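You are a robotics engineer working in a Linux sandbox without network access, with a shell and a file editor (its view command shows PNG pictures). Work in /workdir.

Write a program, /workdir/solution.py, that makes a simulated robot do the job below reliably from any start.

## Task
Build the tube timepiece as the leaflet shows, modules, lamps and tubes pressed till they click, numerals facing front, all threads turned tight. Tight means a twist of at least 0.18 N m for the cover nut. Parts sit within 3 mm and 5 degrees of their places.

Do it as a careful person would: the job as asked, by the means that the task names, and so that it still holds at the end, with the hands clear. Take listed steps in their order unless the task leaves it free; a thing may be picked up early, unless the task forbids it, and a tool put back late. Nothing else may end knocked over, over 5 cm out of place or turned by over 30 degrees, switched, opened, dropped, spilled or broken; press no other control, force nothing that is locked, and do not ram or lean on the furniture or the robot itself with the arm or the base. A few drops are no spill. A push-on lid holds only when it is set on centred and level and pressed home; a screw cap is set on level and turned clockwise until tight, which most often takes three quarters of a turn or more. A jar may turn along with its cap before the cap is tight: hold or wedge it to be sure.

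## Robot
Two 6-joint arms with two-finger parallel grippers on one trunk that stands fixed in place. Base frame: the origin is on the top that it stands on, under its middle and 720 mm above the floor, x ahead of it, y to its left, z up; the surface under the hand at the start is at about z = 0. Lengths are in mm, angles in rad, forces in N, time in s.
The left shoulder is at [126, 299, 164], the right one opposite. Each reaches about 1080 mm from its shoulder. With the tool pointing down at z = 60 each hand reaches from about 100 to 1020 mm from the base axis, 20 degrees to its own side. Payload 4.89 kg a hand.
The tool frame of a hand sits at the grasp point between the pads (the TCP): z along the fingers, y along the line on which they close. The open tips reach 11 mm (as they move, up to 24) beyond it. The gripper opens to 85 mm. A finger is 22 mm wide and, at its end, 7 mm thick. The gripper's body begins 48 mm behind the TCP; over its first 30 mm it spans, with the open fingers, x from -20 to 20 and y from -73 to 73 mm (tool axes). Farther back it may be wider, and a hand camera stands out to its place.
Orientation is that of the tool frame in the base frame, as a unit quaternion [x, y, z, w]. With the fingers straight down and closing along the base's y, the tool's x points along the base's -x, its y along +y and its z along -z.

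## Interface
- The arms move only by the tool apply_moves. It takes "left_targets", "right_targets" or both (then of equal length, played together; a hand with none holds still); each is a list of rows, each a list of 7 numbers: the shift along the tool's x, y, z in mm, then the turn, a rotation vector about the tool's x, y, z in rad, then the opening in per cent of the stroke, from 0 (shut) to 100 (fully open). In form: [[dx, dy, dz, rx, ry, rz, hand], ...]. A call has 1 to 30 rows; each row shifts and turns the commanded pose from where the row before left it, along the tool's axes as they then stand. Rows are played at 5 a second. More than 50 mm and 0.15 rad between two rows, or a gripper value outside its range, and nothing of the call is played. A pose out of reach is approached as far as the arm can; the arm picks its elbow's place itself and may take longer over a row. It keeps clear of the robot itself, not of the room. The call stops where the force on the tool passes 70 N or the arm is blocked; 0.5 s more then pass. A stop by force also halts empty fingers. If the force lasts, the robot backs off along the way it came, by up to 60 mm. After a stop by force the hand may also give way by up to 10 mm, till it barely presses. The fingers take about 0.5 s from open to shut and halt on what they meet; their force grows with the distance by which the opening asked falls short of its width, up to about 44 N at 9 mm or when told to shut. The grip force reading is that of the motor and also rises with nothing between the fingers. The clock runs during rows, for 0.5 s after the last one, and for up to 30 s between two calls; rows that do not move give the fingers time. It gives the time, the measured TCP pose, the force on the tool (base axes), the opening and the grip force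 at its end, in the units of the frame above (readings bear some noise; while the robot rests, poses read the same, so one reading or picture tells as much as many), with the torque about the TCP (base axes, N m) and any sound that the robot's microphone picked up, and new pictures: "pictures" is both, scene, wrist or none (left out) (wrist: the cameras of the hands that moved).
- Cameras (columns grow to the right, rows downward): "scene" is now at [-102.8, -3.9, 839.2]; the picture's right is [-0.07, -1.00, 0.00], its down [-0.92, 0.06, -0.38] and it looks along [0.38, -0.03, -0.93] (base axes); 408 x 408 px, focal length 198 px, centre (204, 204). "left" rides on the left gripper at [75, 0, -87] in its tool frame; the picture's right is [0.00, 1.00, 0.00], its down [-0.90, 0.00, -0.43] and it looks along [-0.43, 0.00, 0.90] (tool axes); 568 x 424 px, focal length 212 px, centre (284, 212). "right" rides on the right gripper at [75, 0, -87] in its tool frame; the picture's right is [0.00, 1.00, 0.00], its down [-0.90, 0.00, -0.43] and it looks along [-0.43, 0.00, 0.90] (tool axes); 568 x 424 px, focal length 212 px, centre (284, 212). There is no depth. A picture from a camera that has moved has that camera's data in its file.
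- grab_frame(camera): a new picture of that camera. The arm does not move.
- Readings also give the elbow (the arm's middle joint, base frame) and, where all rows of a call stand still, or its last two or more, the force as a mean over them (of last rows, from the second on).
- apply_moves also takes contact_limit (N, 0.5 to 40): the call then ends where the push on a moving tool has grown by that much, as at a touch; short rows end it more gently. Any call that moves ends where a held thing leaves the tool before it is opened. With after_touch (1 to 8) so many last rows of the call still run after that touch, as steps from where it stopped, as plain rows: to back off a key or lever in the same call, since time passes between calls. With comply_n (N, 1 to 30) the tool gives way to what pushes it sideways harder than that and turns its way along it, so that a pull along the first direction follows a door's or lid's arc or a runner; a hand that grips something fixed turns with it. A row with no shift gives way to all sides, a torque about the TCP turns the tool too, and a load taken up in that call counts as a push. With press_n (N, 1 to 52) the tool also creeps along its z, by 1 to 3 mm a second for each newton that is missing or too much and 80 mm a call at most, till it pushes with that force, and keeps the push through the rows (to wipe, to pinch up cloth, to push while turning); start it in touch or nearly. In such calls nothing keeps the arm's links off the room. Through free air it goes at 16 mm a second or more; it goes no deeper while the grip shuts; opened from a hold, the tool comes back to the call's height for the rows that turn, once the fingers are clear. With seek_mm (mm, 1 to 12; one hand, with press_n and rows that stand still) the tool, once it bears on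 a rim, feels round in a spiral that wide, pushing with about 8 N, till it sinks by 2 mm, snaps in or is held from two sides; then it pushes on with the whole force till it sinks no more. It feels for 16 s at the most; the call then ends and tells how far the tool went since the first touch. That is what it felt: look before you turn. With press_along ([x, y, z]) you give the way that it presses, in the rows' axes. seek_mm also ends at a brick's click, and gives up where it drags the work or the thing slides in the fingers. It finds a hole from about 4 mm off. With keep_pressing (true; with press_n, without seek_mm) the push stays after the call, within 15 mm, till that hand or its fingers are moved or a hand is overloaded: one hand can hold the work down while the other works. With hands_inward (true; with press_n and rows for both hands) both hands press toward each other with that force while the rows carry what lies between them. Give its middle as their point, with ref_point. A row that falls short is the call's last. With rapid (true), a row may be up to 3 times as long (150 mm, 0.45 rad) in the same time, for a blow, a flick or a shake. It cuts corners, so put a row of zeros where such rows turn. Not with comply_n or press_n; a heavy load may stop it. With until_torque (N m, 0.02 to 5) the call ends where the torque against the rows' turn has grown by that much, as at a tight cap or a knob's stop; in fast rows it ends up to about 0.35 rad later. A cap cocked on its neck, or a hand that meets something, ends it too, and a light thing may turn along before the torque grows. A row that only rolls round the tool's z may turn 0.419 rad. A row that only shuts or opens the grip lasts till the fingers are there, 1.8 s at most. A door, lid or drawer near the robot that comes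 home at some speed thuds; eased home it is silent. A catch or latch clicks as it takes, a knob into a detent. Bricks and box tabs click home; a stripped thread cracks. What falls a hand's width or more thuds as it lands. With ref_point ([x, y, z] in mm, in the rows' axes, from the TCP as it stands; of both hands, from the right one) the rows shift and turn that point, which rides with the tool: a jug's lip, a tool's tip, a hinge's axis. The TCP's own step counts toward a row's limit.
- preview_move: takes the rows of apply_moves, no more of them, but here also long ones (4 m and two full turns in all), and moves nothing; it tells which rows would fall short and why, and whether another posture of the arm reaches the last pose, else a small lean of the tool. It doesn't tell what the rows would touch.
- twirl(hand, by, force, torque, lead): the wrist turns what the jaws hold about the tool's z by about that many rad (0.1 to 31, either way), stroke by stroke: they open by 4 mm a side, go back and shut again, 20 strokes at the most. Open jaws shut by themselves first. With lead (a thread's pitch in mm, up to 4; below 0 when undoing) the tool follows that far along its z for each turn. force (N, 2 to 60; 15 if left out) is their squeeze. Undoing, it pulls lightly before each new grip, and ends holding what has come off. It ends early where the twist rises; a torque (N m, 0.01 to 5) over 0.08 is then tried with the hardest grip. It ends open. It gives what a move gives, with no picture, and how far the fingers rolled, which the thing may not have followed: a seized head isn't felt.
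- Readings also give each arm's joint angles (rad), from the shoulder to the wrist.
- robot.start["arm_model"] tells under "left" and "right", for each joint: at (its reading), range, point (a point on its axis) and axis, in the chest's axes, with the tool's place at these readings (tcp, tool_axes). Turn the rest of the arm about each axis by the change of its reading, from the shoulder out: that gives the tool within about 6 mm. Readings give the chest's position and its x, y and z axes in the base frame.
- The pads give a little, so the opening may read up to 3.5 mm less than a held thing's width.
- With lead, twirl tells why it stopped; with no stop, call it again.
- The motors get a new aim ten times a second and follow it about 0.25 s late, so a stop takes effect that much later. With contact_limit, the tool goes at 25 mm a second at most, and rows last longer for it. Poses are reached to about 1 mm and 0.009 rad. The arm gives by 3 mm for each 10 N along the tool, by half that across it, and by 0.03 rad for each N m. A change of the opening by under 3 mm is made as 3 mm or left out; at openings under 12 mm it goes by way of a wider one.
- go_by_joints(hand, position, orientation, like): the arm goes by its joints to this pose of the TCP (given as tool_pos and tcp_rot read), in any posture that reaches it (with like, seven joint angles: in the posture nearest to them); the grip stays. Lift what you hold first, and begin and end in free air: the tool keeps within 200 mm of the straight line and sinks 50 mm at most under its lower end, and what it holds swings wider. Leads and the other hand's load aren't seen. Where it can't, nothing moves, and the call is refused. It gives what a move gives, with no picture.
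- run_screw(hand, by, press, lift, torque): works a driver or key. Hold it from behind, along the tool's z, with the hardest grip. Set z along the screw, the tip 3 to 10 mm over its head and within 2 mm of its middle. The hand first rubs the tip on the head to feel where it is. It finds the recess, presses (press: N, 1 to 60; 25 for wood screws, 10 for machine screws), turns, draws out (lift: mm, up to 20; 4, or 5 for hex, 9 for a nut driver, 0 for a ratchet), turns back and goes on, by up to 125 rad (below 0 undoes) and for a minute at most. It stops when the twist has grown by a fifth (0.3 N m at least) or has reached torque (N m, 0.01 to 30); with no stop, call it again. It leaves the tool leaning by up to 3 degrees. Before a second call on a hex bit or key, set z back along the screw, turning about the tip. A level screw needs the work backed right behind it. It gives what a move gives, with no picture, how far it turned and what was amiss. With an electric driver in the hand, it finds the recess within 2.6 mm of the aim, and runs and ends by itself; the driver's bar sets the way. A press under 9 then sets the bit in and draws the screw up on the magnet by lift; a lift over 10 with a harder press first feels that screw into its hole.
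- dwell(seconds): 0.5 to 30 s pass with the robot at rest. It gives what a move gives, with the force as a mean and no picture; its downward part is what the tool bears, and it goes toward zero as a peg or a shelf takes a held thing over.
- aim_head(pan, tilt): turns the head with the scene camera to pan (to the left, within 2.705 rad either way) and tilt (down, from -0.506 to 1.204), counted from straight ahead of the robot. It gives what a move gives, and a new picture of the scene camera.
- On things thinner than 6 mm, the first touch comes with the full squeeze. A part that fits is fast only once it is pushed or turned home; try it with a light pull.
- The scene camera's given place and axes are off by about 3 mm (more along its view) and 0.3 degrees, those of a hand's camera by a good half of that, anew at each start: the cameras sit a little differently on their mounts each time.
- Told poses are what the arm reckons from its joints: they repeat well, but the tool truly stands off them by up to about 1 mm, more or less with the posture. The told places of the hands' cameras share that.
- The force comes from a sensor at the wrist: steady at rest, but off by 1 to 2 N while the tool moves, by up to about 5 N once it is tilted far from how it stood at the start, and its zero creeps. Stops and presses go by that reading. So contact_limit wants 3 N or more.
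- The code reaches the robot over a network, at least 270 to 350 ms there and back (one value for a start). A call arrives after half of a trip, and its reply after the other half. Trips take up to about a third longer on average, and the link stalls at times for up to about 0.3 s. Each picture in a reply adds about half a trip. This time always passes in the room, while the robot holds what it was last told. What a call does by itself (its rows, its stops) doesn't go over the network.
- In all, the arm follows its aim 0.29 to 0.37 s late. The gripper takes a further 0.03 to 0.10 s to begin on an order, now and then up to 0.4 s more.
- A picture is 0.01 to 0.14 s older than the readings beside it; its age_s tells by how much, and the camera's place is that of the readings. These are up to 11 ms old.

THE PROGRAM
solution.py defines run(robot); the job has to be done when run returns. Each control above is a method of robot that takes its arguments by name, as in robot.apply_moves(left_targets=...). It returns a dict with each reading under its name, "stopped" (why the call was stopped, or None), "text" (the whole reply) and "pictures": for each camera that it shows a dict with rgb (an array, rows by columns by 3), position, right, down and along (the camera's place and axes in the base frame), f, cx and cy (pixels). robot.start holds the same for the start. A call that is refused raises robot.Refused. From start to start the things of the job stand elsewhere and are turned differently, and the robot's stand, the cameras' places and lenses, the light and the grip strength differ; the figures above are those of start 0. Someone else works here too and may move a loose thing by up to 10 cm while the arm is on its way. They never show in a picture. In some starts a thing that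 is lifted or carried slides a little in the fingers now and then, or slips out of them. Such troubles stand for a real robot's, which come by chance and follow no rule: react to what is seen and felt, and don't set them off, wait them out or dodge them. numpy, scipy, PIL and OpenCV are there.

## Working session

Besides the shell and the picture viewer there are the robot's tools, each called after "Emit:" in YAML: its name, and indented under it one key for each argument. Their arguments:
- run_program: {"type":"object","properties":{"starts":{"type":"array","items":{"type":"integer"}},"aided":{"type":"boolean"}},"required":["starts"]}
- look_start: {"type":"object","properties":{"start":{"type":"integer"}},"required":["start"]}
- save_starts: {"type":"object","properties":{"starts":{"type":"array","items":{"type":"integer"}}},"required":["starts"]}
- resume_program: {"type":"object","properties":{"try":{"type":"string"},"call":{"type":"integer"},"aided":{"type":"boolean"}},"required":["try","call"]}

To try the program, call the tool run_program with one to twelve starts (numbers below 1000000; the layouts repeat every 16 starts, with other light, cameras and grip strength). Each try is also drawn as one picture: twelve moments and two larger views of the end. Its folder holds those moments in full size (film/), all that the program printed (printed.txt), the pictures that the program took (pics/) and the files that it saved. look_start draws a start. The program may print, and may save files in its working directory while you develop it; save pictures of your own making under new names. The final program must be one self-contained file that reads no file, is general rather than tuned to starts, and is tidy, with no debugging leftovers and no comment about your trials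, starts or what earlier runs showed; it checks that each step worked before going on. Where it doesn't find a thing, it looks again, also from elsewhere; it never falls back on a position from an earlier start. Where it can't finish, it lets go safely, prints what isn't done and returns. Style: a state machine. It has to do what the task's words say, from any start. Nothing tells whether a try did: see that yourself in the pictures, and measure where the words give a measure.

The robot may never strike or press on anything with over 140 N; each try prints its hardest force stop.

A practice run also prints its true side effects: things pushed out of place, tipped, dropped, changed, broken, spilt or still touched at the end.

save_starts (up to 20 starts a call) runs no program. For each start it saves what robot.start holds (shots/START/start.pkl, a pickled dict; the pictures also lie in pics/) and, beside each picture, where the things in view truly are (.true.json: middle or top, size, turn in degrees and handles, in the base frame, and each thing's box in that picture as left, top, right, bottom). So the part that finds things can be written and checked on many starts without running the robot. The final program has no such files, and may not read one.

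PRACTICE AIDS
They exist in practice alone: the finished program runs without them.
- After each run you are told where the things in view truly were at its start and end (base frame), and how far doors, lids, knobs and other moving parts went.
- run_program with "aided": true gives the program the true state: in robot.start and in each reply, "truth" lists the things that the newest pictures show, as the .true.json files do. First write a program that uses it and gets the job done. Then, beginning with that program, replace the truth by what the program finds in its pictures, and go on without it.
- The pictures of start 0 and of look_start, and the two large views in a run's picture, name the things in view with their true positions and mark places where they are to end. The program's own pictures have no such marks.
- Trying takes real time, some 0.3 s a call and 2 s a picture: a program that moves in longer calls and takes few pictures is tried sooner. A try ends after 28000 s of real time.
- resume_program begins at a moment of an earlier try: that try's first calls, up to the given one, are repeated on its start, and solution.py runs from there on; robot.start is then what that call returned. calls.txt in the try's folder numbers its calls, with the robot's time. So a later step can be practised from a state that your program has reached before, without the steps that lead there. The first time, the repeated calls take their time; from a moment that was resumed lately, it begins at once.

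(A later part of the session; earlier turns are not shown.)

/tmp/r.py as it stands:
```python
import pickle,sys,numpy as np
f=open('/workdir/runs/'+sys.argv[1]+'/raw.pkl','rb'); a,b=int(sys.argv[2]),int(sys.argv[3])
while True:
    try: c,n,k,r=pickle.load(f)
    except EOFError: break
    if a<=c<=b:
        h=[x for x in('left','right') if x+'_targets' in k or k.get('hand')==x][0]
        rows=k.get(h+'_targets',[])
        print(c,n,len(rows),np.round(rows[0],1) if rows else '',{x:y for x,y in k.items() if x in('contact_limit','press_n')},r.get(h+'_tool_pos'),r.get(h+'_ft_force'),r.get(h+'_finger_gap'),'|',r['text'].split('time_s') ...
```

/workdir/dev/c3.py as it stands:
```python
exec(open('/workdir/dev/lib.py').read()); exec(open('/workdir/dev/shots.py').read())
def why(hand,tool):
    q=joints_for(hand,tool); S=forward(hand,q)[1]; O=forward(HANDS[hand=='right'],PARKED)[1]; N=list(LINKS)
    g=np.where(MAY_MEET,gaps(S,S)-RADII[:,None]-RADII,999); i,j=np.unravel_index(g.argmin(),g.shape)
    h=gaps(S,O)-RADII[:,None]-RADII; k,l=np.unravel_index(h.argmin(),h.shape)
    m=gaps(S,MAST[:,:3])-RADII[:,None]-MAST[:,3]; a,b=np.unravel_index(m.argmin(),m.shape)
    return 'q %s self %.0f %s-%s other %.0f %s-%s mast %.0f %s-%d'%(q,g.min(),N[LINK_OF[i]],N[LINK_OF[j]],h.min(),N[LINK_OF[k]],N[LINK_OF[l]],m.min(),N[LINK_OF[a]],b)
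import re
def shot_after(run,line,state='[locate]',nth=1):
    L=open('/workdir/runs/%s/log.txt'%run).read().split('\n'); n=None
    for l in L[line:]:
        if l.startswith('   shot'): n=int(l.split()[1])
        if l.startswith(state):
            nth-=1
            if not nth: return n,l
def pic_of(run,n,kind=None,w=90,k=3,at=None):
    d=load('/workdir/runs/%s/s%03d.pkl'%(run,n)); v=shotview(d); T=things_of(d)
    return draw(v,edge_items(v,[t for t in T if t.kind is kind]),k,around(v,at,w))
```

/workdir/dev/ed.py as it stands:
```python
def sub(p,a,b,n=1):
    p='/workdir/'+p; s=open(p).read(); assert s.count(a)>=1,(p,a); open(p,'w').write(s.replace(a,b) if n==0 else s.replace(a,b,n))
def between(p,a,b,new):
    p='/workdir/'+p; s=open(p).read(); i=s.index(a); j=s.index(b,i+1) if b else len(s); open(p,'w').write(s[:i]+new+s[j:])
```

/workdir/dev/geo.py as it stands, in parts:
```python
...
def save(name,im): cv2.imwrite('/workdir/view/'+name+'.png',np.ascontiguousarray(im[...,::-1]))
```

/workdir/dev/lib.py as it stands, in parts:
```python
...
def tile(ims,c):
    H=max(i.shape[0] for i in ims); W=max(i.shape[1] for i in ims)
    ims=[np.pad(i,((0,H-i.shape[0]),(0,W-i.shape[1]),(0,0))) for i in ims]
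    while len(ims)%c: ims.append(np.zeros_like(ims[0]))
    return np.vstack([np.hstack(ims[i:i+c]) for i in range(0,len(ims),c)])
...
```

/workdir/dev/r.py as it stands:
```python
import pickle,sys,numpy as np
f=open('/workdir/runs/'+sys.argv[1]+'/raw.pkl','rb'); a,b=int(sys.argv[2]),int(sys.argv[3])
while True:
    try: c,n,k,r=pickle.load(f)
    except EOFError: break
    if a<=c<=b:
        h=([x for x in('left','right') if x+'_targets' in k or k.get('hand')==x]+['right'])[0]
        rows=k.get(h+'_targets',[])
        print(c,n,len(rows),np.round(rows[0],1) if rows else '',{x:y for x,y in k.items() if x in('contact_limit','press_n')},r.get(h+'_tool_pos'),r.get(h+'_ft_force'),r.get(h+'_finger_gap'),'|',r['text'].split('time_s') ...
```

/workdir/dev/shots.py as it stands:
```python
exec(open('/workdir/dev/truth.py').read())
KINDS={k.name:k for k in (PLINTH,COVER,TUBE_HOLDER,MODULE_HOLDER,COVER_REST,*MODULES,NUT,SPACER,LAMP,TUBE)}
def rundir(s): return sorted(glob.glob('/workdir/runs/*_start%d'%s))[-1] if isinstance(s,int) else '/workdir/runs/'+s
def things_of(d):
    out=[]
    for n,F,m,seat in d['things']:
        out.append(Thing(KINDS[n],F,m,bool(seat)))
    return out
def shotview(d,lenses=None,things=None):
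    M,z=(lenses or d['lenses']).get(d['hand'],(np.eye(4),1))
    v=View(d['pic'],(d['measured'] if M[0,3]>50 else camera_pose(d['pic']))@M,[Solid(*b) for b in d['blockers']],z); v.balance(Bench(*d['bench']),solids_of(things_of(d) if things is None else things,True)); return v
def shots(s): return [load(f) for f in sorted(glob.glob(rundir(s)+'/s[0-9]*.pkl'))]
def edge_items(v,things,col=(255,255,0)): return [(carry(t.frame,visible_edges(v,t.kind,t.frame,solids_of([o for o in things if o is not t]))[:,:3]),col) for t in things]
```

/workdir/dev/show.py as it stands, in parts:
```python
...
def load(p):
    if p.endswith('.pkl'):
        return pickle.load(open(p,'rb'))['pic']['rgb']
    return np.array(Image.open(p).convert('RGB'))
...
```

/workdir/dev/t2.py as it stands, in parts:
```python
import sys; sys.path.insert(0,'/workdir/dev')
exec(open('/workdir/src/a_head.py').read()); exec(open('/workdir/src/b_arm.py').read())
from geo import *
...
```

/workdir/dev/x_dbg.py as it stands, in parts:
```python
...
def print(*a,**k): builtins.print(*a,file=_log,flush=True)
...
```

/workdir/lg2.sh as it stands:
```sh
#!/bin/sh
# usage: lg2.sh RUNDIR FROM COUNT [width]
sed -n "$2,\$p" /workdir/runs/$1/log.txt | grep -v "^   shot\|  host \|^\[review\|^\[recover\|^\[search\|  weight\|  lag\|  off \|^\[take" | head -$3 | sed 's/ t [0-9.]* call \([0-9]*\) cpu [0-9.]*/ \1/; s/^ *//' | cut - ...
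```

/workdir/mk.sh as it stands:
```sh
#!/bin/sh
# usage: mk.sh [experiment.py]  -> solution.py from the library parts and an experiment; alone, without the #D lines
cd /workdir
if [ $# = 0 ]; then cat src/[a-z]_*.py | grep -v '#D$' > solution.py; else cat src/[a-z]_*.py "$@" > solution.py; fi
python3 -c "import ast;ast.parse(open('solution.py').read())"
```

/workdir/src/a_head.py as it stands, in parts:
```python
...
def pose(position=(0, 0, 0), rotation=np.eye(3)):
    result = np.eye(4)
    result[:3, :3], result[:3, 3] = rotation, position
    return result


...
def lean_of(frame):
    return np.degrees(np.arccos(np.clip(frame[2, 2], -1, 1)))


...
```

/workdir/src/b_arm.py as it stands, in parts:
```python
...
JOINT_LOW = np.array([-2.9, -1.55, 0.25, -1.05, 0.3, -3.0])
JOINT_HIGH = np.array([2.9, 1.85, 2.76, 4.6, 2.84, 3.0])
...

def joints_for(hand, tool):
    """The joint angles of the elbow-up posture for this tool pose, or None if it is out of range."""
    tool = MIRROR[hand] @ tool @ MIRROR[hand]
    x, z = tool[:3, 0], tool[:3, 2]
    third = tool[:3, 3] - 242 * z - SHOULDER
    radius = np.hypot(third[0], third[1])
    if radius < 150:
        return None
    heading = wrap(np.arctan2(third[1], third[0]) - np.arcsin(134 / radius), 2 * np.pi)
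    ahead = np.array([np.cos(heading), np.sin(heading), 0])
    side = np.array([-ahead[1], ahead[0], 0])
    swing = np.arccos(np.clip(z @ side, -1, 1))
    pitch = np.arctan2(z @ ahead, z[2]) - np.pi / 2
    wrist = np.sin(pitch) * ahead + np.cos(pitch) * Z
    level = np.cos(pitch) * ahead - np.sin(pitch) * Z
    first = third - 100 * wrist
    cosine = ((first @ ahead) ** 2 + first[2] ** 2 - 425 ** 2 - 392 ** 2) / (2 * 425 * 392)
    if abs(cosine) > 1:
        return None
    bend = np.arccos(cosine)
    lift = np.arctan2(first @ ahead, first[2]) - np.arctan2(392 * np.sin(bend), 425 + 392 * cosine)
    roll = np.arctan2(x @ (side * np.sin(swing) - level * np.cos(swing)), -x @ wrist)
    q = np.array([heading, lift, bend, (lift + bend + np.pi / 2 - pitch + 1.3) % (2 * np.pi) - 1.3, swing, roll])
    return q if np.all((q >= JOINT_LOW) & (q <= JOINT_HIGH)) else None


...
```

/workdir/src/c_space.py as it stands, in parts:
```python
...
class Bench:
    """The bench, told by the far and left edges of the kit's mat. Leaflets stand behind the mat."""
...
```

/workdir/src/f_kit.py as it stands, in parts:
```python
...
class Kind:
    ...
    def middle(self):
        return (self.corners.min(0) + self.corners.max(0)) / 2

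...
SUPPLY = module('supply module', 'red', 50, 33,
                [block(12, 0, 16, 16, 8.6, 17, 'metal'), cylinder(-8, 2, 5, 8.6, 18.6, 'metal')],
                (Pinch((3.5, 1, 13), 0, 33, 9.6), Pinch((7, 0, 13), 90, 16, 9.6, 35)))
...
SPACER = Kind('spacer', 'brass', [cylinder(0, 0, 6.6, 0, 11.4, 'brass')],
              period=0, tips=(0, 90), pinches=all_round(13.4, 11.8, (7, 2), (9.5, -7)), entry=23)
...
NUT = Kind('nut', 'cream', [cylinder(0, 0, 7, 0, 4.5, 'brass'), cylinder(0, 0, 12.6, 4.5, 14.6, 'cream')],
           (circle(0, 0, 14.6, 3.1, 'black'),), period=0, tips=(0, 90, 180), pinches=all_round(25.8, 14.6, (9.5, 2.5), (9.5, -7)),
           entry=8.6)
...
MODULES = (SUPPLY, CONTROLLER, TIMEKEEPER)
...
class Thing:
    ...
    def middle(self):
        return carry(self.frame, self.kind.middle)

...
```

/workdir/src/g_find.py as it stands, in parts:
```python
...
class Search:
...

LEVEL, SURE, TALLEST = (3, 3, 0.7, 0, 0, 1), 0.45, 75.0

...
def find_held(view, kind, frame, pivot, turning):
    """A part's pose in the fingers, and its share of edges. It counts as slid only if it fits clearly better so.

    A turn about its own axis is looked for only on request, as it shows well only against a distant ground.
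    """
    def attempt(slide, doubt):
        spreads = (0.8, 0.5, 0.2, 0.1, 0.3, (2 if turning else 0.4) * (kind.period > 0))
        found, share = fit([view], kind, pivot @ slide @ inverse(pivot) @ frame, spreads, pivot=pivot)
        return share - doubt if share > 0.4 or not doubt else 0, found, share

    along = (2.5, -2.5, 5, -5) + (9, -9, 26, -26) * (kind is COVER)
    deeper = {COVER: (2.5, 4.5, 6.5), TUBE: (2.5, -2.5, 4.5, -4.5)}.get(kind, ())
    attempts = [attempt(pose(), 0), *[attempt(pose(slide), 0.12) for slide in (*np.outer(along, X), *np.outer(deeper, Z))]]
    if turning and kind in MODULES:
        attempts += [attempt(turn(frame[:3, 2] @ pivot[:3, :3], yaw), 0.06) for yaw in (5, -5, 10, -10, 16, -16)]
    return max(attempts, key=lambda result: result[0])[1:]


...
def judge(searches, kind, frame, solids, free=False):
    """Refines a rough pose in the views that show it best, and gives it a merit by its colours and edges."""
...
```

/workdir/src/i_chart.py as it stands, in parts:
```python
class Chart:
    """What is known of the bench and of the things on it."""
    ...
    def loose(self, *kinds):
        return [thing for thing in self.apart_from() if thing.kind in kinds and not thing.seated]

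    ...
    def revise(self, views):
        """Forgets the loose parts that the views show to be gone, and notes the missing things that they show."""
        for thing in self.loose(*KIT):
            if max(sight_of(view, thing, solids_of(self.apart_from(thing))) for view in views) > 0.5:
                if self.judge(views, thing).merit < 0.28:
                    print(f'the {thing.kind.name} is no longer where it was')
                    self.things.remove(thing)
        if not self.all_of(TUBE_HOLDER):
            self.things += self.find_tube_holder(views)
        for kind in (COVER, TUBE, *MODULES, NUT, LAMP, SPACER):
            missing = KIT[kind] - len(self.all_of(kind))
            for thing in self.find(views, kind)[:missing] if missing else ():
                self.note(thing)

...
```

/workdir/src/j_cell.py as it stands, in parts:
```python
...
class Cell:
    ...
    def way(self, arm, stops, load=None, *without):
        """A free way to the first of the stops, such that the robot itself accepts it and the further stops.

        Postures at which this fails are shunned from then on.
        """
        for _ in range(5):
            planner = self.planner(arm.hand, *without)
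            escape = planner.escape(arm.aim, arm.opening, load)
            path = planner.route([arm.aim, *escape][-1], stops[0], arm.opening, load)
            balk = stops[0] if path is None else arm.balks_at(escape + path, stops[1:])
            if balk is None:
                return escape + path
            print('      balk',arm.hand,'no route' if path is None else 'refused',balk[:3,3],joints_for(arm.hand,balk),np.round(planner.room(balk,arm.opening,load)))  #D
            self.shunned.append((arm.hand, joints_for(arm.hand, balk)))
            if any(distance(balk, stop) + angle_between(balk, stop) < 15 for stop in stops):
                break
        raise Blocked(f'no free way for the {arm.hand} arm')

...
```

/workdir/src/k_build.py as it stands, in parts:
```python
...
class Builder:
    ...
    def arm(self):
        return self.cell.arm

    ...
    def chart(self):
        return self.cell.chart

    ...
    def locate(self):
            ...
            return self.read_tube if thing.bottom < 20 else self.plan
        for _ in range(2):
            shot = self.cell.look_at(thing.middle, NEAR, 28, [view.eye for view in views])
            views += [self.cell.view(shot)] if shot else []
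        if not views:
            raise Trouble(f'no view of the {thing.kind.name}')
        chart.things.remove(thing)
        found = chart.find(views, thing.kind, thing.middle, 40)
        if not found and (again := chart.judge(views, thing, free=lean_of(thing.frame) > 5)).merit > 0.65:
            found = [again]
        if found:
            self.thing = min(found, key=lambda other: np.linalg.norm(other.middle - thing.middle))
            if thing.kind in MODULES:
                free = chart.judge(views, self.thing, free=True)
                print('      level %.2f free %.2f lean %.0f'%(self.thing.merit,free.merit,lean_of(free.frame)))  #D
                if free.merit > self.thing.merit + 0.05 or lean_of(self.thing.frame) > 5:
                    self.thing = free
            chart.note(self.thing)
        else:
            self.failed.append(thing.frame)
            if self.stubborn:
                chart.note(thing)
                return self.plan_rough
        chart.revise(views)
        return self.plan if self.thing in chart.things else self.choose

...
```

```bash
cd /workdir; n=$(grep -n "joints None\|no route.*None" runs/051_start111/log.txt | head -1 | cut -d: -f1); ./lg2.sh 051_start111 $((n-14)) 16 150; cat dev/p2.py | cut -c1-200
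```

```text
[screw] 372 
check 0.49 z 1.0
[check] 379 
nut [ 232. -497.   10.] 0.69(z0 t0 y0) 0.57(z15 t180 y0) 0.45(z13 t90 y-58)
[locate] 387 nut [ 231.65 -495.84    0.  ] y0 t0 m0.69
[plan] 387 left seat 10 cost 22 lean 0/0 open 39
[plan_detour] 387 left seat None cost 44 lean 6/6 open 39
balk left refused [ 243.53 -457.25   90.05] [1.21 1.16 0.42 1.59 1.56 0.08] [17. 47.]
balk left no route [ 231. -495.   83.] [ 1.24  1.26  0.26  1.63  1.56 -0.07] [ 2. 45.]
[plan_detour] 388 left seat None cost 46 lean 6/6 open 39
balk left no route [ 232. -495.   83.] None [-99. -99.]
[plan_detour] 388 left seat None cost 46 lean 6/6 open 39
balk left no route [ 232. -495.   83.] None [-99. -99.]
[plan_detour] 388 left seat None cost 46 lean 6/6 open 39
balk left no route [ 232. -495.   83.] None [-99. -99.]
[plan_detour] 388 left seat None cost 46 lean 6/6 open 39
exec(open('/workdir/dev/c3.py').read())
import time
class FakeArm:
    def __init__(s,h): s.hand=h; s.joints=PARKED; s.aim=forward(h,PARKED)[0]; s.opening=40
def builder(bench,things,open_from=0):
    b=object.__new__(Builder); c=b.cell=object.__new__(Cell); c.arms={h:FakeArm(h) for h in HANDS}; c.arm=c.arms['right']; c.parked={'left'}; c.shunned=[]
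    c.chart=Chart(bench); c.chart.floor=0; c.chart.things=things; b.open=list(range(open_from,16)); b.failed=[]; b.grasp=None; b.patience=300; b.setbacks=0
    return b
def tell(b):
    t0=time.time(); th=b.thing; st=b.plan
    try:
        while st!=b.fetch: st=st()
    except Trouble as e: return str(e)
    G=b.grasp; T=th.frame@inverse(G.held); S=b.place@inverse(G.held); P=b.cell.planner(G.hand,th)
    r=P.route(backed(T,HOVER,G.slanted),shifted(S,HOVER*Z),G.opening,carry(G.held,th.kind.points))
    return 'SL '*G.slanted+'%s seat %s cost %.0f lean %.0f/%.0f tip %.0f z %.1f pinch %s bite %s own %.0f/%.0f route %s %.1fs'%(G.hand,b.seat,G.cost,lean_of(T@DOWN),lean_of(S@DOWN),lean_of(b.place),b.
if __name__=='__main__':
  for s,kind,first in ((20,LAMP,9),(27,LAMP,8),(29,SPACER,4)):
    D=shots('040_start%d'%s); d=[d for d in D if not d['load']][-1]
    b=builder(Bench(*d['bench']),things_of(d),first)
    for th in b.chart.loose(kind):
        b.thing=th; print(s,th.kind.name,th.frame[:3,3],lean_of(th.frame).round(),tell(b))
```

```bash
cd /workdir; python3 - <<'E'
exec(open('dev/ed.py').read())
between('src/g_find.py',"    attempts = [attempt(pose(), 0), *[attempt(pose(slide)","    if turning and kind in MODULES:",
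"""    slides = [*np.outer(along, X), *np.outer(deeper, Z)]
    attempts = [attempt(pose(), 0), *[attempt(pose(slide), 0.12) for slide in slides]]
""")
sub('src/b_arm.py','''def joints_for(hand, tool):
    """The joint angles of the elbow-up posture for this tool pose, or None if it is out of range."""''','''def joints_for(hand, tool, slack=0.0):
    """The joint angles of the elbow-up posture for this tool pose, or None if it is out of range."""''')
sub('src/b_arm.py','np.all((q >= JOINT_LOW) & (q <= JOINT_HIGH))','np.all((q >= JOINT_LOW - slack) & (q <= JOINT_HIGH + slack))')
sub('src/j_cell.py','self.shunned.append((arm.hand, joints_for(arm.hand, balk)))','self.shunned.append((arm.hand, joints_for(arm.hand, balk, slack=0.3)))')
sub('src/k_build.py','''        if not found and (again := chart.judge(views, thing, free=lean_of(thing.frame) > 5)).merit > 0.65:
            found = [again]
''','''        again = chart.judge(views, thing, free=lean_of(thing.frame) > 5)
        print('      again %.2f'%again.merit)  #D
        if not found and again.merit > 0.65:
            found = [again]
''')
sub('src/k_build.py','''        else:
            self.failed.append(thing.frame)
            if self.stubborn:''','''        elif again.merit > FAINT:
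            self.failed.append(thing.frame)
            if self.stubborn:''')
sub('src/i_chart.py','.merit < 0.28:','.merit < FAINT:')
sub('src/g_find.py','LEVEL, SURE, TALLEST = (3, 3, 0.7, 0, 0, 1), 0.45, 75.0','LEVEL, SURE, FAINT, TALLEST = (3, 3, 0.7, 0, 0, 1), 0.45, 0.28, 75.0')
E
cat > dev/t1.py <<'E'
exec(open('/workdir/dev/c3.py').read())
for run,kind,pos in (('051_start96',NUT,(336,-147)),('051_start98',SUPPLY,(371,-239)),('051_start104',SPACER,(182,-453))):
    L=open('/workdir/runs/%s/log.txt'%run).read().split('\n')
    i=[k for k,l in enumerate(L) if l.startswith('take: the fingers did not')][0]
    for nth in (1,2):
        n,l=shot_after(run,i,nth=nth)
        D=[load('/workdir/runs/%s/s%03d.pkl'%(run,k)) for k in (n-1,n)]
        c=Chart(Bench(*D[1]['bench'])); c.things=things_of(D[1]); V=[shotview(d) for d in D]
        th=min(c.loose(kind),key=lambda t:np.linalg.norm(t.middle[:2]-pos)); c.things.remove(th)
        print(run,n,'%.2f'%c.judge(V,th).merit)
E
python3 dev/t1.py; grep -n "press_board\|back_out\|does not click" runs/051_start106/log.txt | head; python3 dev/r.py 051_start111 388 388 400
```

```text
051_start96 69 0.00
051_start96 72 0.00
051_start98 17 0.02
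051_start98 20 0.04
051_start104 41 0.00
051_start104 44 0.00
110:[press_board] t 319.9 call 149 cpu 0.0 
111:press_board: the controller module does not click
115:[back_out] t 329.5 call 156 cpu 0.0 
388 preview_move 24 [-2.6 -5.8 -6.4  0.   0.   0.1 45.6] {} None None None | left hand would fall short: row 20, 21, 22 (row 20: the arm would meet the robot's body; short by 4.0 mm and 0.017 rad; no clear posture reaches the last pose from here; it does with the tool turned by [-0.227, 0.122, -0.017] rad about the base axes)
```

```bash
cd /workdir; sed -n 92,122p runs/051_start106/log.txt | sed 's/^ *//' | cut -c1-130; python3 dev/r.py 051_start106 149 160 150
```

```text
host 0.85 [ 0.18  0.42 -0.15] -0.1 
miss 1.20 [173.92 244.03  -0.14] 7.40
shot 24 right t 289.7 [177. 275.  77.] yaw 98 lean 5
TRUE controller module off(tool) [-0.5 -0.1 -0.3] dyaw 0 tilt 7/6
load 0.63 0.61 [-0.29  0.16  0.07] [0.  0.  0.3] gap 19.9
host 0.83 [-0.11 -0.45 -0.04] 0.1 
miss 0.52 [173.81 243.58  -0.18] 7.49
peck 0 touch 7.4 height 6.2 [-1.8 -1.6 15.5] [] [0.1  0.05]
press 18 height 6.1 [-1.8 -1.7 16.4] []
press 25 height 5.3 [-3.4 -4.1 24.2] []
press 32 height 4.0 [-3.7 -6.1 32.2] []
press 39 height 3.4 [-3.8 -4.5 37.6] []
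press 46 height 2.5 [-4.4 -6.  44.6] []
board 10 height 3.3 [-3.5 -2.4  9.8] []
board 20 height 3.0 [-4.2 -5.3 20. ] []
board 30 height 2.3 [-4.5 -7.4 29. ] []
board 40 height 1.8 [ -8.1 -10.3  39.4] []
board 50 height 1.4 [ -8.6 -12.8  49.1] []
[press_board] t 319.9 call 149 cpu 0.0 
press_board: the controller module does not click
[recover] t 319.9 call 149 cpu 0.0 
lag [ 0.5  2.3 -5.7] 0.26646810154150147 2
off [ 0.   2.  -5.8] 0.28906022745822024
[back_out] t 329.5 call 156 cpu 0.0 
[plan] t 329.5 call 156 cpu 0.0 right seat 1 cost 6 lean 0/0 open 33
shot 25 right t 334.2 [179. 268. 120.] yaw 98 lean 0
hover 0.23202437006422688 [-2.43  0.65  0.  ] 5.273147994585626
fetch: the controller module is not as it was
[recover] t 339.1 call 163 cpu 0.0 
shot 26 right t 343.4 [174. 243. 145.] yaw 90 lean 0
host 0.75 [-9.22  6.88 -0.37] -0.1 afresh
149 apply_moves 2 [ -1.6   0.1 -17.1   0.    0.   -0.   27.1] {} [175.9, 277.4, 66.6] [-5.2, -3.6, 14.2] 21.7 | 
150 apply_moves 2 [-0.   0.  -0.3  0.   0.  -0.  27.1] {} [175.9, 277.4, 66.7] [-4.7, -4.0, 13.8] 21.7 | 
151 apply_moves 1 [ 0.   0.   0.   0.   0.  -0.  27.1] {'contact_limit': 4.0} [175.9, 277.4, 66.7] [-5.1, -3.7, 13.5] 21.7 | 
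152 apply_moves 1 [ 0.   0.   0.   0.   0.  -0.  34.1] {} [175.9, 277.2, 66.3] [1.6, -1.6, -1.4] 29.3 | 
153 apply_moves 2 [ -2.7   0.1 -27.6   0.    0.   -0.   34.1] {} [177.5, 277.3, 116.3] [-0.3, -0.3, -1.2] 29.3 | 
154 apply_moves 2 [ 0.   0.  -0.   0.   0.  -0.  34.1] {} [177.0, 277.0, 116.2] [-0.6, -0.4, -0.9] 29.3 | 
155 go_by_joints 0  {} [177.1, 275.0, 121.9] [0.5, -0.6, -0.5] 29.3 | 
156 go_by_joints 0  {} [177.1, 275.1, 121.9] [-0.1, -0.9, -0.6] 29.3 | 
157 preview_move 4 [ 7.4 -1.   1.3  0.   0.1  0.  38.8] {} None None None | every row is in reach
158 apply_moves 2 [ 7.4 -1.   1.3  0.   0.1  0.  38.8] {} [178.7, 267.6, 120.6] [-0.4, -0.1, -0.1] 33.2 | 
159 go_by_joints 0  {} [178.7, 267.6, 120.5] [-0.2, 0.0, -0.2] 33.2 | 
160 preview_move 3 [-0.5  0.3  1.8 -0.   0.   0.  38.8] {} None None None | every row is in reach
```

```bash
cd /workdir; ./lg2.sh 051_start106 122 22 140; cat > dev/t2.py <<'E'
exec(open('/workdir/dev/c3.py').read())
for n in range(24,34):
    d=load('/workdir/runs/051_start106/s%03d.pkl'%n)
    print(n,d['measured'][:3,3].round(),[(np.round(t['centre']).tolist(),t['tilt']) for t in d['truth'] if t['name'].startswith('controller')])
save('a',tile([load('/workdir/runs/051_start106/s%03d.pkl'%n)['pic']['rgb'] for n in (25,26)],2))
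E
python3 dev/t2.py
```

```text
controller module [361. 226.   8.] 0.00(z2 t35 y30) 0.00(z16 t180 y0) 0.34(z7 t0 y-58) 0.37(z14 t113 y-52) 0.38(z16 t35 y45) 0.44(z31 t180 y
controller module [377. 194.   8.] 0.48(z17 t180 y0) 0.44(z31 t180 y0) 0.50(z7 t0 y-153) 0.49(z14 t0 y-154) 0.00(z2 t35 y-90) 0.00(z16 t35 y
controller module [389. 229.   8.] 0.18(z2 t35 y-34) 0.14(z16 t180 y180) 0.15(z-0 t0 y-40) 0.15(z7 t0 y-44) 0.15(z2 t35 y-78) 0.14(z14 t113 
controller module [405. 218.   8.] 0.25(z16 t180 y90) 0.24(z14 t113 y59) 0.24(z7 t0 y-69) 0.13(z0 t0 y-115) 0.13(z2 t35 y-68) 0.24(z14 t113 
controller module [389. 229.   8.] 0.18(z2 t35 y-34) 0.14(z16 t180 y180) 0.15(z-0 t0 y-40) 0.15(z7 t0 y-44) 0.15(z2 t35 y-78) 0.14(z14 t113 
controller module [405. 218.   8.] 0.25(z16 t180 y90) 0.24(z14 t113 y59) 0.24(z7 t0 y-69) 0.13(z0 t0 y-115) 0.13(z2 t35 y-68) 0.24(z14 t113 
[locate] 183 controller module [384.85 201.97   7.  ] y-153 t0 m0.50
controller module [367. 219.   8.] 0.47(z14 t0 y-49) 0.00(z16 t180 y0) 0.00(z2 t35 y15) 0.00(z0 t0 y-45) 0.00(z16 t35 y15) 0.39(z7 t0 y1)
controller module [385. 227.   8.] 0.29(z16 t180 y0) 0.32(z31 t180 y0) 0.17(z0 t0 y-105) 0.14(z7 t0 y-109) 0.20(z2 t35 y-86) 0.22(z2 t35 y-1
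controller module [350. 246.   8.] 0.10(z14 t0 y-46) 0.00(z0 t0 y-45) 0.09(z7 t0 y-46) 0.00(z16 t180 y0) 0.00(z2 t35 y30) 0.13(z16 t35 y16)
[locate] 195 controller module [358.34 219.05  14.  ] y-49 t0 m0.47
[plan_rough] 195 left seat None cost 39 lean 0/0 open 50
take: the fingers did not close on the controller module
[locate] 224 controller module [358.34 219.05  14.  ] y-49 t0 m0.47
[plan_rough] 224 left seat None cost 39 lean 0/0 open 52
take: the fingers did not close on the controller module
[locate] 247 controller module [358.34 219.05  14.  ] y-49 t0 m0.47
[plan_rough] 247 left seat None cost 45 lean 15/15 open 54
take: the fingers did not close on the controller module
[locate] 270 controller module [358.34 219.05  14.  ] y-49 t0 m0.47
[plan_rough] 270 left seat None cost 46 lean 15/15 open 50
take: the fingers did not close on the controller module
24 [177. 275.  77.] [([171.0, 268.0, 49.0], 7)]
25 [179. 268. 121.] [([166.0, 257.0, 96.0], 12)]
26 [174. 243. 145.] [([159.0, 234.0, 121.0], 12)]
27 [350. 178. 139.] [([333.0, 182.0, 115.0], 12)]
28 [333. 223. 123.] [([342.0, 236.0, 98.0], 7)]
29 [368. 212. 110.] [([367.0, 229.0, 86.0], 11)]
30 [360. 187.  73.] [([354.0, 200.0, 47.0], 15)]
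31 [352. 170. 123.] [([337.0, 175.0, 98.0], 7)]
32 [345. 205. 116.] [([329.0, 209.0, 92.0], 10)]
33 [344. 228.  85.] [([348.0, 241.0, 60.0], 5)]
```

```bash
cd /workdir; ./mk.sh dev/x_dbg.py
```

```text
(no output)
```

Emit:
run_program:
  starts: [96,98,100,104,106,111,97,102,108,109,112,114]
  aided: true

```text
start 96: the program ran to its end; ended at 1564 s after 773 calls; force stops 0; side effects: none; picture: runs/052_start96/film.png
truly, at the start (base frame, mm): clock plinth middle [188.0, 87.0, 26.0], turned -124.0 degrees; cover spacer middle [312.0, -278.0, 6.0], turned 169.0 degrees; cover spacer middle [289.0, -324.0, 6.0], turned -17.0 degrees; clock cover middle [374.0, 40.0, 14.0], turned -92.0 degrees; controller module middle [405.0, -255.0, 16.0], turned -92.0 degrees; timekeeper module middle [408.0, -178.0, 16.0], turned -92.0 degrees; cover nut middle [310.0, -215.0, 8.0], turned 75.0 degrees; digit tube middle [307.0, 423.0, 39.0], turned -91.0 degrees; digit tube middle [359.0, 422.0, 39.0], turned -56.0 degrees; digit tube middle [306.0, 373.0, 39.0], turned -111.0 degrees; digit tube middle [358.0, 372.0, 39.0], turned -81.0 degrees; digit tube middle [305.0, 323.0, 39.0], turned -131.0 degrees; digit tube middle [357.0, 322.0, 39.0], turned -76.0 degrees; dot lamp middle [304.0, 273.0, 29.0], turned -91.0 degrees; dot lamp middle [356.0, 272.0, 29.0], turned -91.0 degrees; leaflet middle [539.0, -50.0, 133.0], turned -90.0 degrees
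truly, at the end (base frame, mm): clock plinth middle [188.0, 87.0, 26.0], turned -124.0 degrees; clock cover middle [172.0, 97.0, 42.0], turned 56.0 degrees; supply module middle [250.0, 136.0, 39.0], turned -124.0 degrees; controller module middle [208.0, 73.0, 38.0], turned -124.0 degrees; timekeeper module middle [169.0, 15.0, 38.0], turned -124.0 degrees; cover nut middle [106.0, -3.0, 51.0], turned 79.0 degrees; digit tube middle [179.0, 108.0, 62.0], turned -122.0 degrees; digit tube middle [138.0, 45.0, 62.0], turned -122.0 degrees; digit tube middle [165.0, 86.0, 62.0], turned -123.0 degrees; digit tube middle [124.0, 24.0, 62.0], turned -123.0 degrees; dot lamp middle [151.0, 66.0, 52.0], turned 24.0 degrees

start 98: the program ran to its end; ended at 1630 s after 780 calls; force stops 0; side effects: none; picture: runs/052_start98/film.png
truly, at the start (base frame, mm): clock plinth middle [166.0, 194.0, 26.0], turned -34.0 degrees; cover spacer middle [197.0, -188.0, 6.0], turned -64.0 degrees; cover spacer middle [275.0, 38.0, 6.0], turned 17.0 degrees; clock cover middle [369.0, 299.0, 14.0], turned -98.0 degrees; supply module middle [371.0, -239.0, 10.0], turned -2.0 degrees; controller module middle [385.0, -62.0, 16.0], turned -96.0 degrees; timekeeper module middle [393.0, 16.0, 16.0], turned -96.0 degrees; cover nut middle [265.0, -6.0, 8.0], turned 139.0 degrees; cover nut middle [338.0, 91.0, 8.0], turned 15.0 degrees; digit tube middle [241.0, 574.0, 39.0], turned -90.0 degrees; digit tube middle [293.0, 574.0, 39.0], turned -55.0 degrees; digit tube middle [241.0, 524.0, 39.0], turned -110.0 degrees; digit tube middle [293.0, 524.0, 39.0], turned -80.0 degrees; digit tube middle [241.0, 474.0, 39.0], turned -130.0 degrees; digit tube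 middle [293.0, 474.0, 39.0], turned -75.0 degrees; dot lamp middle [241.0, 424.0, 29.0], turned -90.0 degrees
truly, at the end (base frame, mm): clock plinth middle [165.0, 195.0, 26.0], turned -35.0 degrees; clock cover middle [154.0, 179.0, 42.0], turned -35.0 degrees; supply module middle [117.0, 257.0, 39.0], turned -35.0 degrees; controller module middle [179.0, 214.0, 38.0], turned -34.0 degrees; timekeeper module middle [236.0, 175.0, 38.0], turned -34.0 degrees; digit tube middle [82.0, 229.0, 62.0], turned -35.0 degrees

start 100: the program ran to its end; ended at 1695 s after 898 calls; force stops 0; side effects: none; picture: runs/052_start100/film.png
truly, at the start (base frame, mm): clock plinth middle [184.0, 4.0, 26.0], turned 60.0 degrees; cover spacer middle [298.0, -177.0, 6.0], turned -66.0 degrees; cover spacer middle [259.0, -175.0, 6.0], turned -162.0 degrees; clock cover middle [386.0, 38.0, 14.0], turned -96.0 degrees; supply module middle [404.0, -346.0, 17.0], turned -90.0 degrees; controller module middle [404.0, -276.0, 16.0], turned -90.0 degrees; timekeeper module middle [404.0, -198.0, 16.0], turned -90.0 degrees; cover nut middle [334.0, -294.0, 8.0], turned -115.0 degrees; digit tube middle [310.0, 377.0, 39.0], turned -112.0 degrees; digit tube middle [358.0, 358.0, 39.0], turned -77.0 degrees; digit tube middle [292.0, 331.0, 39.0], turned -132.0 degrees; digit tube middle [340.0, 312.0, 39.0], turned -102.0 degrees; digit tube middle [273.0, 284.0, 39.0], turned -152.0 degrees; digit tube middle [322.0, 265.0, 39.0], turned -97.0 degrees; dot lamp middle [255.0, 238.0, 29.0], turned -112.0 degrees; dot lamp middle [308.0, 186.0, 6.0], turned -100.0 degrees
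truly, at the end (base frame, mm): clock plinth middle [183.0, 4.0, 26.0], turned 60.0 degrees; clock cover middle [200.0, -5.0, 42.0], turned 60.0 degrees; supply module middle [125.0, -48.0, 39.0], turned 59.0 degrees; controller module middle [163.0, 17.0, 38.0], turned 60.0 degrees; timekeeper module middle [198.0, 77.0, 38.0], turned 60.0 degrees; cover nut middle [261.0, 98.0, 51.0], turned -50.0 degrees; digit tube middle [206.0, 6.0, 62.0], turned 59.0 degrees; digit tube middle [231.0, 48.0, 62.0], turned 60.0 degrees; digit tube middle [193.0, -17.0, 62.0], turned 61.0 degrees; digit tube middle [244.0, 70.0, 62.0], turned 60.0 degrees; dot lamp middle [219.0, 27.0, 52.0], turned -139.0 degrees

start 104: the program ran to its end; ended at 1693 s after 833 calls; force stops 0; side effects: none; picture: runs/052_start104/film.png
truly, at the start (base frame, mm): clock plinth middle [142.0, 33.0, 26.0], turned 102.0 degrees; clock cover middle [332.0, 13.0, 14.0], turned -87.0 degrees; controller module middle [348.0, -360.0, 16.0], turned -86.0 degrees; timekeeper module middle [320.0, -234.0, 8.0], turned -134.0 degrees; digit tube middle [279.0, 373.0, 39.0], turned -85.0 degrees; digit tube middle [331.0, 378.0, 39.0], turned -50.0 degrees; digit tube middle [284.0, 323.0, 39.0], turned -105.0 degrees; digit tube middle [335.0, 328.0, 39.0], turned -75.0 degrees; digit tube middle [288.0, 273.0, 39.0], turned -125.0 degrees; digit tube middle [340.0, 278.0, 39.0], turned -70.0 degrees; dot lamp middle [293.0, 224.0, 29.0], turned -85.0 degrees; dot lamp middle [344.0, 228.0, 29.0], turned -85.0 degrees; leaflet middle [489.0, -100.0, 133.0], turned -90.0 degrees; hood nut middle [675.0, 114.0, 125.0], turned 90.0 degrees; inlet hood middle [675.0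, 180.0, 127.0], turned 90.0 degrees; cover rest middle [332.0, 13.0, 6.0], turned -87.0 degrees
truly, at the end (base frame, mm): clock plinth middle [138.0, 34.0, 26.0], turned 99.0 degrees; clock cover middle [157.0, 36.0, 42.0], turned 98.0 degrees; supply module middle [126.0, -44.0, 39.0], turned 98.0 degrees; controller module middle [115.0, 31.0, 38.0], turned 99.0 degrees; timekeeper module middle [104.0, 100.0, 38.0], turned 99.0 degrees; cover nut middle [139.0, 155.0, 51.0], turned -8.0 degrees; digit tube middle [144.0, 124.0, 62.0], turned 99.0 degrees; digit tube middle [155.0, 50.0, 62.0], turned 98.0 degrees; digit tube middle [159.0, 24.0, 62.0], turned 100.0 degrees; digit tube middle [148.0, 98.0, 62.0], turned 99.0 degrees; dot lamp middle [152.0, 74.0, 52.0], turned -105.0 degrees

start 106: the program ran to its end; ended at 2267 s after 1108 calls; force stops 0; side effects: none; picture: runs/052_start106/film.png
truly, at the start (base frame, mm): clock plinth middle [174.0, 244.0, 26.0], turned 7.0 degrees; cover spacer middle [246.0, 517.0, 6.0], turned 153.0 degrees; clock cover middle [331.0, 553.0, 14.0], turned -83.0 degrees; supply module middle [355.0, 112.0, 17.0], turned -90.0 degrees; controller module middle [355.0, 182.0, 16.0], turned -90.0 degrees; timekeeper module middle [355.0, 260.0, 16.0], turned -90.0 degrees; digit tube middle [201.0, 836.0, 39.0], turned -115.0 degrees; digit tube middle [248.0, 814.0, 39.0], turned -80.0 degrees; digit tube middle [179.0, 791.0, 39.0], turned -135.0 degrees; digit tube middle [226.0, 769.0, 39.0], turned -105.0 degrees; digit tube middle [158.0, 746.0, 39.0], turned -155.0 degrees; digit tube middle [205.0, 724.0, 39.0], turned -100.0 degrees; dot lamp middle [184.0, 679.0, 29.0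], turned -115.0 degrees; leaflet middle [491.0, -40.0, 133.0], turned 90.0 degrees; leaflet middle [491.0, 845.0, 133.0], turned 90.0 degrees; whale spine middle [655.0, -14.0, 64.0], turned 90.0 degrees
truly, at the end (base frame, mm): clock plinth middle [163.0, 256.0, 26.0], turned 4.0 degrees; clock cover middle [165.0, 237.0, 42.0], turned -176.0 degrees; supply module middle [87.0, 275.0, 39.0], turned 4.0 degrees; controller module middle [161.0, 280.0, 38.0], turned 4.0 degrees; timekeeper module middle [231.0, 285.0, 38.0], turned 4.0 degrees; digit tube middle [201.0, 836.0, 39.0], turned -114.0 degrees

start 111: the program ran to its end; ended at 1558 s after 778 calls; force stops 0; side effects: none; picture: runs/052_start111/film.png
truly, at the start (base frame, mm): clock plinth middle [186.0, -70.0, 26.0], turned -74.0 degrees; clock cover middle [336.0, 17.0, 14.0], turned -80.0 degrees; controller module middle [331.0, -317.0, 16.0], turned -98.0 degrees; timekeeper module middle [341.0, -240.0, 16.0], turned -98.0 degrees; digit tube middle [237.0, 375.0, 39.0], turned -120.0 degrees; digit tube middle [282.0, 349.0, 39.0], turned -85.0 degrees; digit tube middle [257.0, 306.0, 39.0], turned -110.0 degrees; digit tube middle [232.0, 263.0, 39.0], turned -105.0 degrees; hood nut middle [675.0, 114.0, 125.0], turned 90.0 degrees; leaflet middle [508.0, -99.0, 133.0], turned -91.0 degrees; leaflet middle [491.0, 345.0, 133.0], turned 90.0 degrees; inlet hood middle [675.0, 180.0, 127.0], turned 90.0 degrees; fleece cassette middle [675.0, 180.0, 100.0], turned 90.0 degrees; new cassette middle [675.0, 180.0, 80.0], turned 90.0 degrees; clogged cassette middle [675.0, -45.0, 10.0], turned 90.0 degrees; carbon cassette middle [675.0, 180.0, 60.0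], turned 90.0 degrees
truly, at the end (base frame, mm): clock plinth middle [185.0, -69.0, 26.0], turned -74.0 degrees; clock cover middle [167.0, -75.0, 42.0], turned -74.0 degrees; supply module middle [187.0, 9.0, 39.0], turned -74.0 degrees; controller module middle [208.0, -63.0, 38.0], turned -73.0 degrees; timekeeper module middle [228.0, -130.0, 38.0], turned -73.0 degrees; digit tube middle [170.0, -87.0, 62.0], turned -73.0 degrees; digit tube middle [142.0, 10.0, 62.0], turned -72.0 degrees; digit tube middle [163.0, -62.0, 62.0], turned -73.0 degrees; dot lamp middle [156.0, -39.0, 52.0], turned -74.0 degrees; dot lamp middle [177.0, -111.0, 52.0], turned 47.0 degrees

start 97: the program ran to its end; ended at 1536 s after 770 calls; force stops 0; side effects: none; picture: runs/052_start97/film.png
truly, at the start (base frame, mm): clock plinth middle [186.0, -1.0, 26.0], turned 123.0 degrees; clock cover middle [402.0, -30.0, 14.0], turned -90.0 degrees; controller module middle [332.0, -283.0, 16.0], turned -88.0 degrees; timekeeper module middle [329.0, -205.0, 16.0], turned -88.0 degrees; digit tube middle [287.0, 326.0, 39.0], turned -70.0 degrees; digit tube middle [336.0, 344.0, 39.0], turned -35.0 degrees; digit tube middle [305.0, 279.0, 39.0], turned -90.0 degrees; digit tube middle [353.0, 297.0, 39.0], turned -60.0 degrees; digit tube middle [322.0, 232.0, 39.0], turned -110.0 degrees; digit tube middle [370.0, 250.0, 39.0], turned -55.0 degrees; dot lamp middle [339.0, 185.0, 29.0], turned -70.0 degrees; dot lamp middle [388.0, 203.0, 29.0], turned -70.0 degrees; leaflet middle [555.0, -100.0, 133.0], turned -88.0 degrees; leaflet middle [541.0, 345.0, 133.0], turned 90.0 degrees; hood nut middle [725.0, 114.0, 125.0], turned 90.0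 degrees; cover rest middle [402.0, -30.0, 6.0], turned -90.0 degrees
truly, at the end (base frame, mm): clock plinth middle [185.0, -1.0, 26.0], turned 122.0 degrees; clock cover middle [201.0, 9.0, 42.0], turned 122.0 degrees; supply module middle [205.0, -77.0, 39.0], turned 122.0 degrees; controller module middle [165.0, -14.0, 38.0], turned 122.0 degrees; timekeeper module middle [127.0, 46.0, 38.0], turned 122.0 degrees; digit tube middle [234.0, -43.0, 62.0], turned 122.0 degrees; digit tube middle [154.0, 84.0, 62.0], turned 123.0 degrees; dot lamp middle [221.0, -23.0, 52.0], turned 172.0 degrees; dot lamp middle [181.0, 41.0, 52.0], turned -69.0 degrees

start 102: the program ran to its end; ended at 2266 s after 1159 calls; force stops 0; side effects: none; picture: runs/052_start102/film.png
truly, at the start (base frame, mm): clock plinth middle [178.0, 46.0, 26.0], turned -105.0 degrees; clock cover middle [330.0, 38.0, 14.0], turned -95.0 degrees; supply module middle [354.0, -325.0, 17.0], turned -93.0 degrees; controller module middle [357.0, -255.0, 16.0], turned -93.0 degrees; timekeeper module middle [360.0, -177.0, 16.0], turned -93.0 degrees; digit tube middle [223.0, 408.0, 39.0], turned -90.0 degrees; digit tube middle [275.0, 408.0, 39.0], turned -55.0 degrees; digit tube middle [223.0, 358.0, 39.0], turned -110.0 degrees; digit tube middle [275.0, 358.0, 39.0], turned -80.0 degrees; digit tube middle [275.0, 308.0, 39.0], turned -75.0 degrees; leaflet middle [494.0, -43.0, 133.0], turned -90.0 degrees; hood nut middle [675.0, 164.0, 125.0], turned 90.0 degrees; cover rest middle [330.0, 38.0, 6.0], turned -95.0 degrees; inlet hood middle [675.0, 230.0, 127.0], turned 90.0 degrees; clogged cassette middle [675.0, 5.0, 10.0], turned 90.0 degrees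; fleece cassette middle [675.0, 230.0, 100.0], turned 90.0 degrees
truly, at the end (base frame, mm): clock plinth middle [178.0, 44.0, 26.0], turned -105.0 degrees; clock cover middle [159.0, 49.0, 42.0], turned 75.0 degrees; supply module middle [220.0, 111.0, 39.0], turned -106.0 degrees; controller module middle [201.0, 38.0, 38.0], turned -105.0 degrees; digit tube middle [143.0, -11.0, 62.0], turned -103.0 degrees

start 108: the program ran to its end; ended at 1597 s after 781 calls; force stops 0; side effects: none; picture: runs/052_start108/film.png
truly, at the start (base frame, mm): clock plinth middle [147.0, 9.0, 26.0], turned -85.0 degrees; cover spacer middle [236.0, 187.0, 6.0], turned -174.0 degrees; clock cover middle [369.0, 82.0, 14.0], turned -80.0 degrees; supply module middle [384.0, -365.0, 17.0], turned -88.0 degrees; controller module middle [381.0, -295.0, 16.0], turned -88.0 degrees; timekeeper module middle [398.0, -89.0, 9.0], turned 1.0 degrees; cover nut middle [220.0, -393.0, 8.0], turned 145.0 degrees; digit tube middle [266.0, 397.0, 39.0], turned -66.0 degrees; digit tube middle [313.0, 418.0, 39.0], turned -31.0 degrees; digit tube middle [286.0, 351.0, 39.0], turned -86.0 degrees; digit tube middle [334.0, 373.0, 39.0], turned -56.0 degrees; digit tube middle [307.0, 306.0, 39.0], turned -106.0 degrees; digit tube middle [354.0, 327.0, 39.0], turned -51.0 degrees; dot lamp middle [327.0, 260.0, 29.0], turned -66.0 degrees; dot lamp middle [375.0, 282.0, 29.0], turned -66.0 degrees; leaflet middle [539.0, -50.0, 133.0], turned -90.0 degrees
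truly, at the end (base frame, mm): clock plinth middle [147.0, 8.0, 26.0], turned -87.0 degrees; clock cover middle [128.0, 7.0, 42.0], turned -87.0 degrees; supply module middle [167.0, 84.0, 39.0], turned -87.0 degrees; controller module middle [171.0, 9.0, 38.0], turned -86.0 degrees; timekeeper module middle [175.0, -61.0, 38.0], turned -87.0 degrees; cover nut middle [135.0, -113.0, 51.0], turned 123.0 degrees; cover nut middle [122.0, 127.0, 51.0], turned 70.0 degrees; dot lamp middle [126.0, 44.0, 52.0], turned -33.0 degrees; dot lamp middle [130.0, -31.0, 52.0], turned 85.0 degrees

start 109: the program ran to its end; ended at 2292 s after 1189 calls; force stops 1, the hardest at 70 N; side effects: none; picture: runs/052_start109/film.png
truly, at the start (base frame, mm): clock plinth middle [215.0, 108.0, 26.0], turned 76.0 degrees; cover spacer middle [368.0, -450.0, 6.0], turned 128.0 degrees; clock cover middle [367.0, 43.0, 14.0], turned -87.0 degrees; supply module middle [322.0, -306.0, 17.0], turned -98.0 degrees; controller module middle [332.0, -237.0, 16.0], turned -98.0 degrees; timekeeper module middle [343.0, -160.0, 16.0], turned -98.0 degrees; cover nut middle [190.0, -373.0, 8.0], turned 4.0 degrees; digit tube middle [334.0, 367.0, 39.0], turned -86.0 degrees; digit tube middle [386.0, 371.0, 39.0], turned -51.0 degrees; digit tube middle [338.0, 317.0, 39.0], turned -106.0 degrees; digit tube middle [389.0, 321.0, 39.0], turned -76.0 degrees; digit tube middle [341.0, 267.0, 39.0], turned -126.0 degrees; digit tube middle [393.0, 271.0, 39.0], turned -71.0 degrees; dot lamp middle [344.0, 218.0, 29.0], turned -86.0 degrees; dot lamp middle [396.0, 221.0, 29.0], turned -86.0 degrees; leaflet middle [550.0, -50.0, 133.0], turned -87.0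 degrees
truly, at the end (base frame, mm): clock plinth middle [207.0, 105.0, 26.0], turned 76.0 degrees; clock cover middle [225.0, 99.0, 42.0], turned -104.0 degrees; supply module middle [165.0, 38.0, 39.0], turned 76.0 degrees; controller module middle [184.0, 111.0, 39.0], turned 75.0 degrees; timekeeper module middle [201.0, 178.0, 38.0], turned 76.0 degrees; cover nut middle [255.0, 216.0, 51.0], turned -71.0 degrees; digit tube middle [247.0, 185.0, 62.0], turned 77.0 degrees; digit tube middle [210.0, 40.0, 62.0], turned 78.0 degrees; digit tube middle [229.0, 113.0, 62.0], turned 78.0 degrees; digit tube middle [222.0, 87.0, 62.0], turned 76.0 degrees; digit tube middle [241.0, 160.0, 62.0], turned 78.0 degrees; dot lamp middle [216.0, 64.0, 52.0], turned 110.0 degrees; dot lamp middle [235.0, 136.0, 52.0], turned -129.0 degrees

start 112: the program ran to its end; ended at 110 s after 18 calls; force stops 0; side effects: none; picture: runs/052_start112/film.png
truly, at the start (base frame, mm): clock plinth middle [188.0, 87.0, 26.0], turned -124.0 degrees; cover spacer middle [312.0, -278.0, 6.0], turned 169.0 degrees; clock cover middle [374.0, 40.0, 14.0], turned -92.0 degrees; controller module middle [405.0, -255.0, 16.0], turned -92.0 degrees; timekeeper module middle [408.0, -178.0, 16.0], turned -92.0 degrees; cover nut middle [310.0, -215.0, 8.0], turned 75.0 degrees; digit tube middle [307.0, 423.0, 39.0], turned -91.0 degrees; digit tube middle [359.0, 422.0, 39.0], turned -56.0 degrees; digit tube middle [306.0, 373.0, 39.0], turned -111.0 degrees; digit tube middle [358.0, 372.0, 39.0], turned -81.0 degrees; digit tube middle [305.0, 323.0, 39.0], turned -131.0 degrees; digit tube middle [357.0, 322.0, 39.0], turned -76.0 degrees; dot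 lamp middle [304.0, 273.0, 29.0], turned -91.0 degrees; dot lamp middle [356.0, 272.0, 29.0], turned -91.0 degrees; leaflet middle [539.0, -50.0, 133.0], turned -90.0 degrees; leaflet middle [541.0, 395.0, 133.0], turned 90.0 degrees
truly, at the end (base frame, mm): clock plinth middle [188.0, 87.0, 26.0], turned -124.0 degrees; clock cover middle [374.0, 40.0, 14.0], turned -92.0 degrees; supply module middle [257.0, -478.0, 10.0], turned 91.0 degrees; digit tube middle [307.0, 423.0, 39.0], turned -91.0 degrees; digit tube middle [359.0, 422.0, 39.0], turned -56.0 degrees; digit tube middle [306.0, 373.0, 39.0], turned -111.0 degrees; digit tube middle [358.0, 372.0, 39.0], turned -81.0 degrees; digit tube middle [305.0, 323.0, 39.0], turned -131.0 degrees; digit tube middle [357.0, 322.0, 39.0], turned -76.0 degrees; dot lamp middle [304.0, 273.0, 29.0], turned -91.0 degrees; dot lamp middle [356.0, 272.0, 29.0], turned -91.0 degrees; leaflet middle [541.0, 395.0, 133.0], turned 90.0 degrees; tube holder middle [331.0, 348.0, 7.0], turned -91.0 degrees; yellow scrap tray middle [725.0, 470.0, 13.0], turned 90.0 degrees; inlet hood middle [725.0, 230.0, 127.0], turned 90.0 degrees; fleece cassette middle [725.0, 230.0, 100.0], turned 90.0 degrees

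start 114: the program ran to its end; ended at 1678 s after 810 calls; force stops 0; side effects: none; picture: runs/052_start114/film.png
truly, at the start (base frame, mm): clock plinth middle [166.0, 194.0, 26.0], turned -34.0 degrees; cover spacer middle [275.0, 38.0, 6.0], turned 17.0 degrees; clock cover middle [369.0, 299.0, 14.0], turned -98.0 degrees; supply module middle [371.0, -239.0, 10.0], turned -2.0 degrees; controller module middle [385.0, -62.0, 16.0], turned -96.0 degrees; timekeeper module middle [393.0, 16.0, 16.0], turned -96.0 degrees; cover nut middle [265.0, -6.0, 8.0], turned 139.0 degrees; cover nut middle [338.0, 91.0, 8.0], turned 15.0 degrees; digit tube middle [241.0, 574.0, 39.0], turned -90.0 degrees; digit tube middle [293.0, 574.0, 39.0], turned -55.0 degrees; digit tube middle [241.0, 524.0, 39.0], turned -110.0 degrees; digit tube middle [293.0, 524.0, 39.0], turned -80.0 degrees; digit tube middle [241.0, 474.0, 39.0], turned -130.0 degrees; digit tube middle [293.0, 474.0, 39.0], turned -75.0 degrees; dot lamp middle [241.0, 424.0, 29.0], turned -90.0 degrees; dot lamp middle [293.0, 424.0, 29.0], turned -90.0 degrees
truly, at the end (base frame, mm): clock plinth middle [165.0, 194.0, 26.0], turned -34.0 degrees; clock cover middle [155.0, 179.0, 42.0], turned -34.0 degrees; supply module middle [117.0, 256.0, 39.0], turned -34.0 degrees; controller module middle [179.0, 214.0, 38.0], turned -33.0 degrees; timekeeper module middle [237.0, 175.0, 38.0], turned -34.0 degrees; digit tube middle [206.0, 143.0, 62.0], turned -35.0 degrees; digit tube middle [103.0, 213.0, 62.0], turned -34.0 degrees; digit tube middle [144.0, 186.0, 62.0], turned -33.0 degrees; digit tube middle [166.0, 171.0, 62.0], turned -34.0 degrees; dot lamp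 middle [124.0, 199.0, 52.0], turned -34.0 degrees; dot lamp middle [186.0, 157.0, 52.0], turned 115.0 degrees
```

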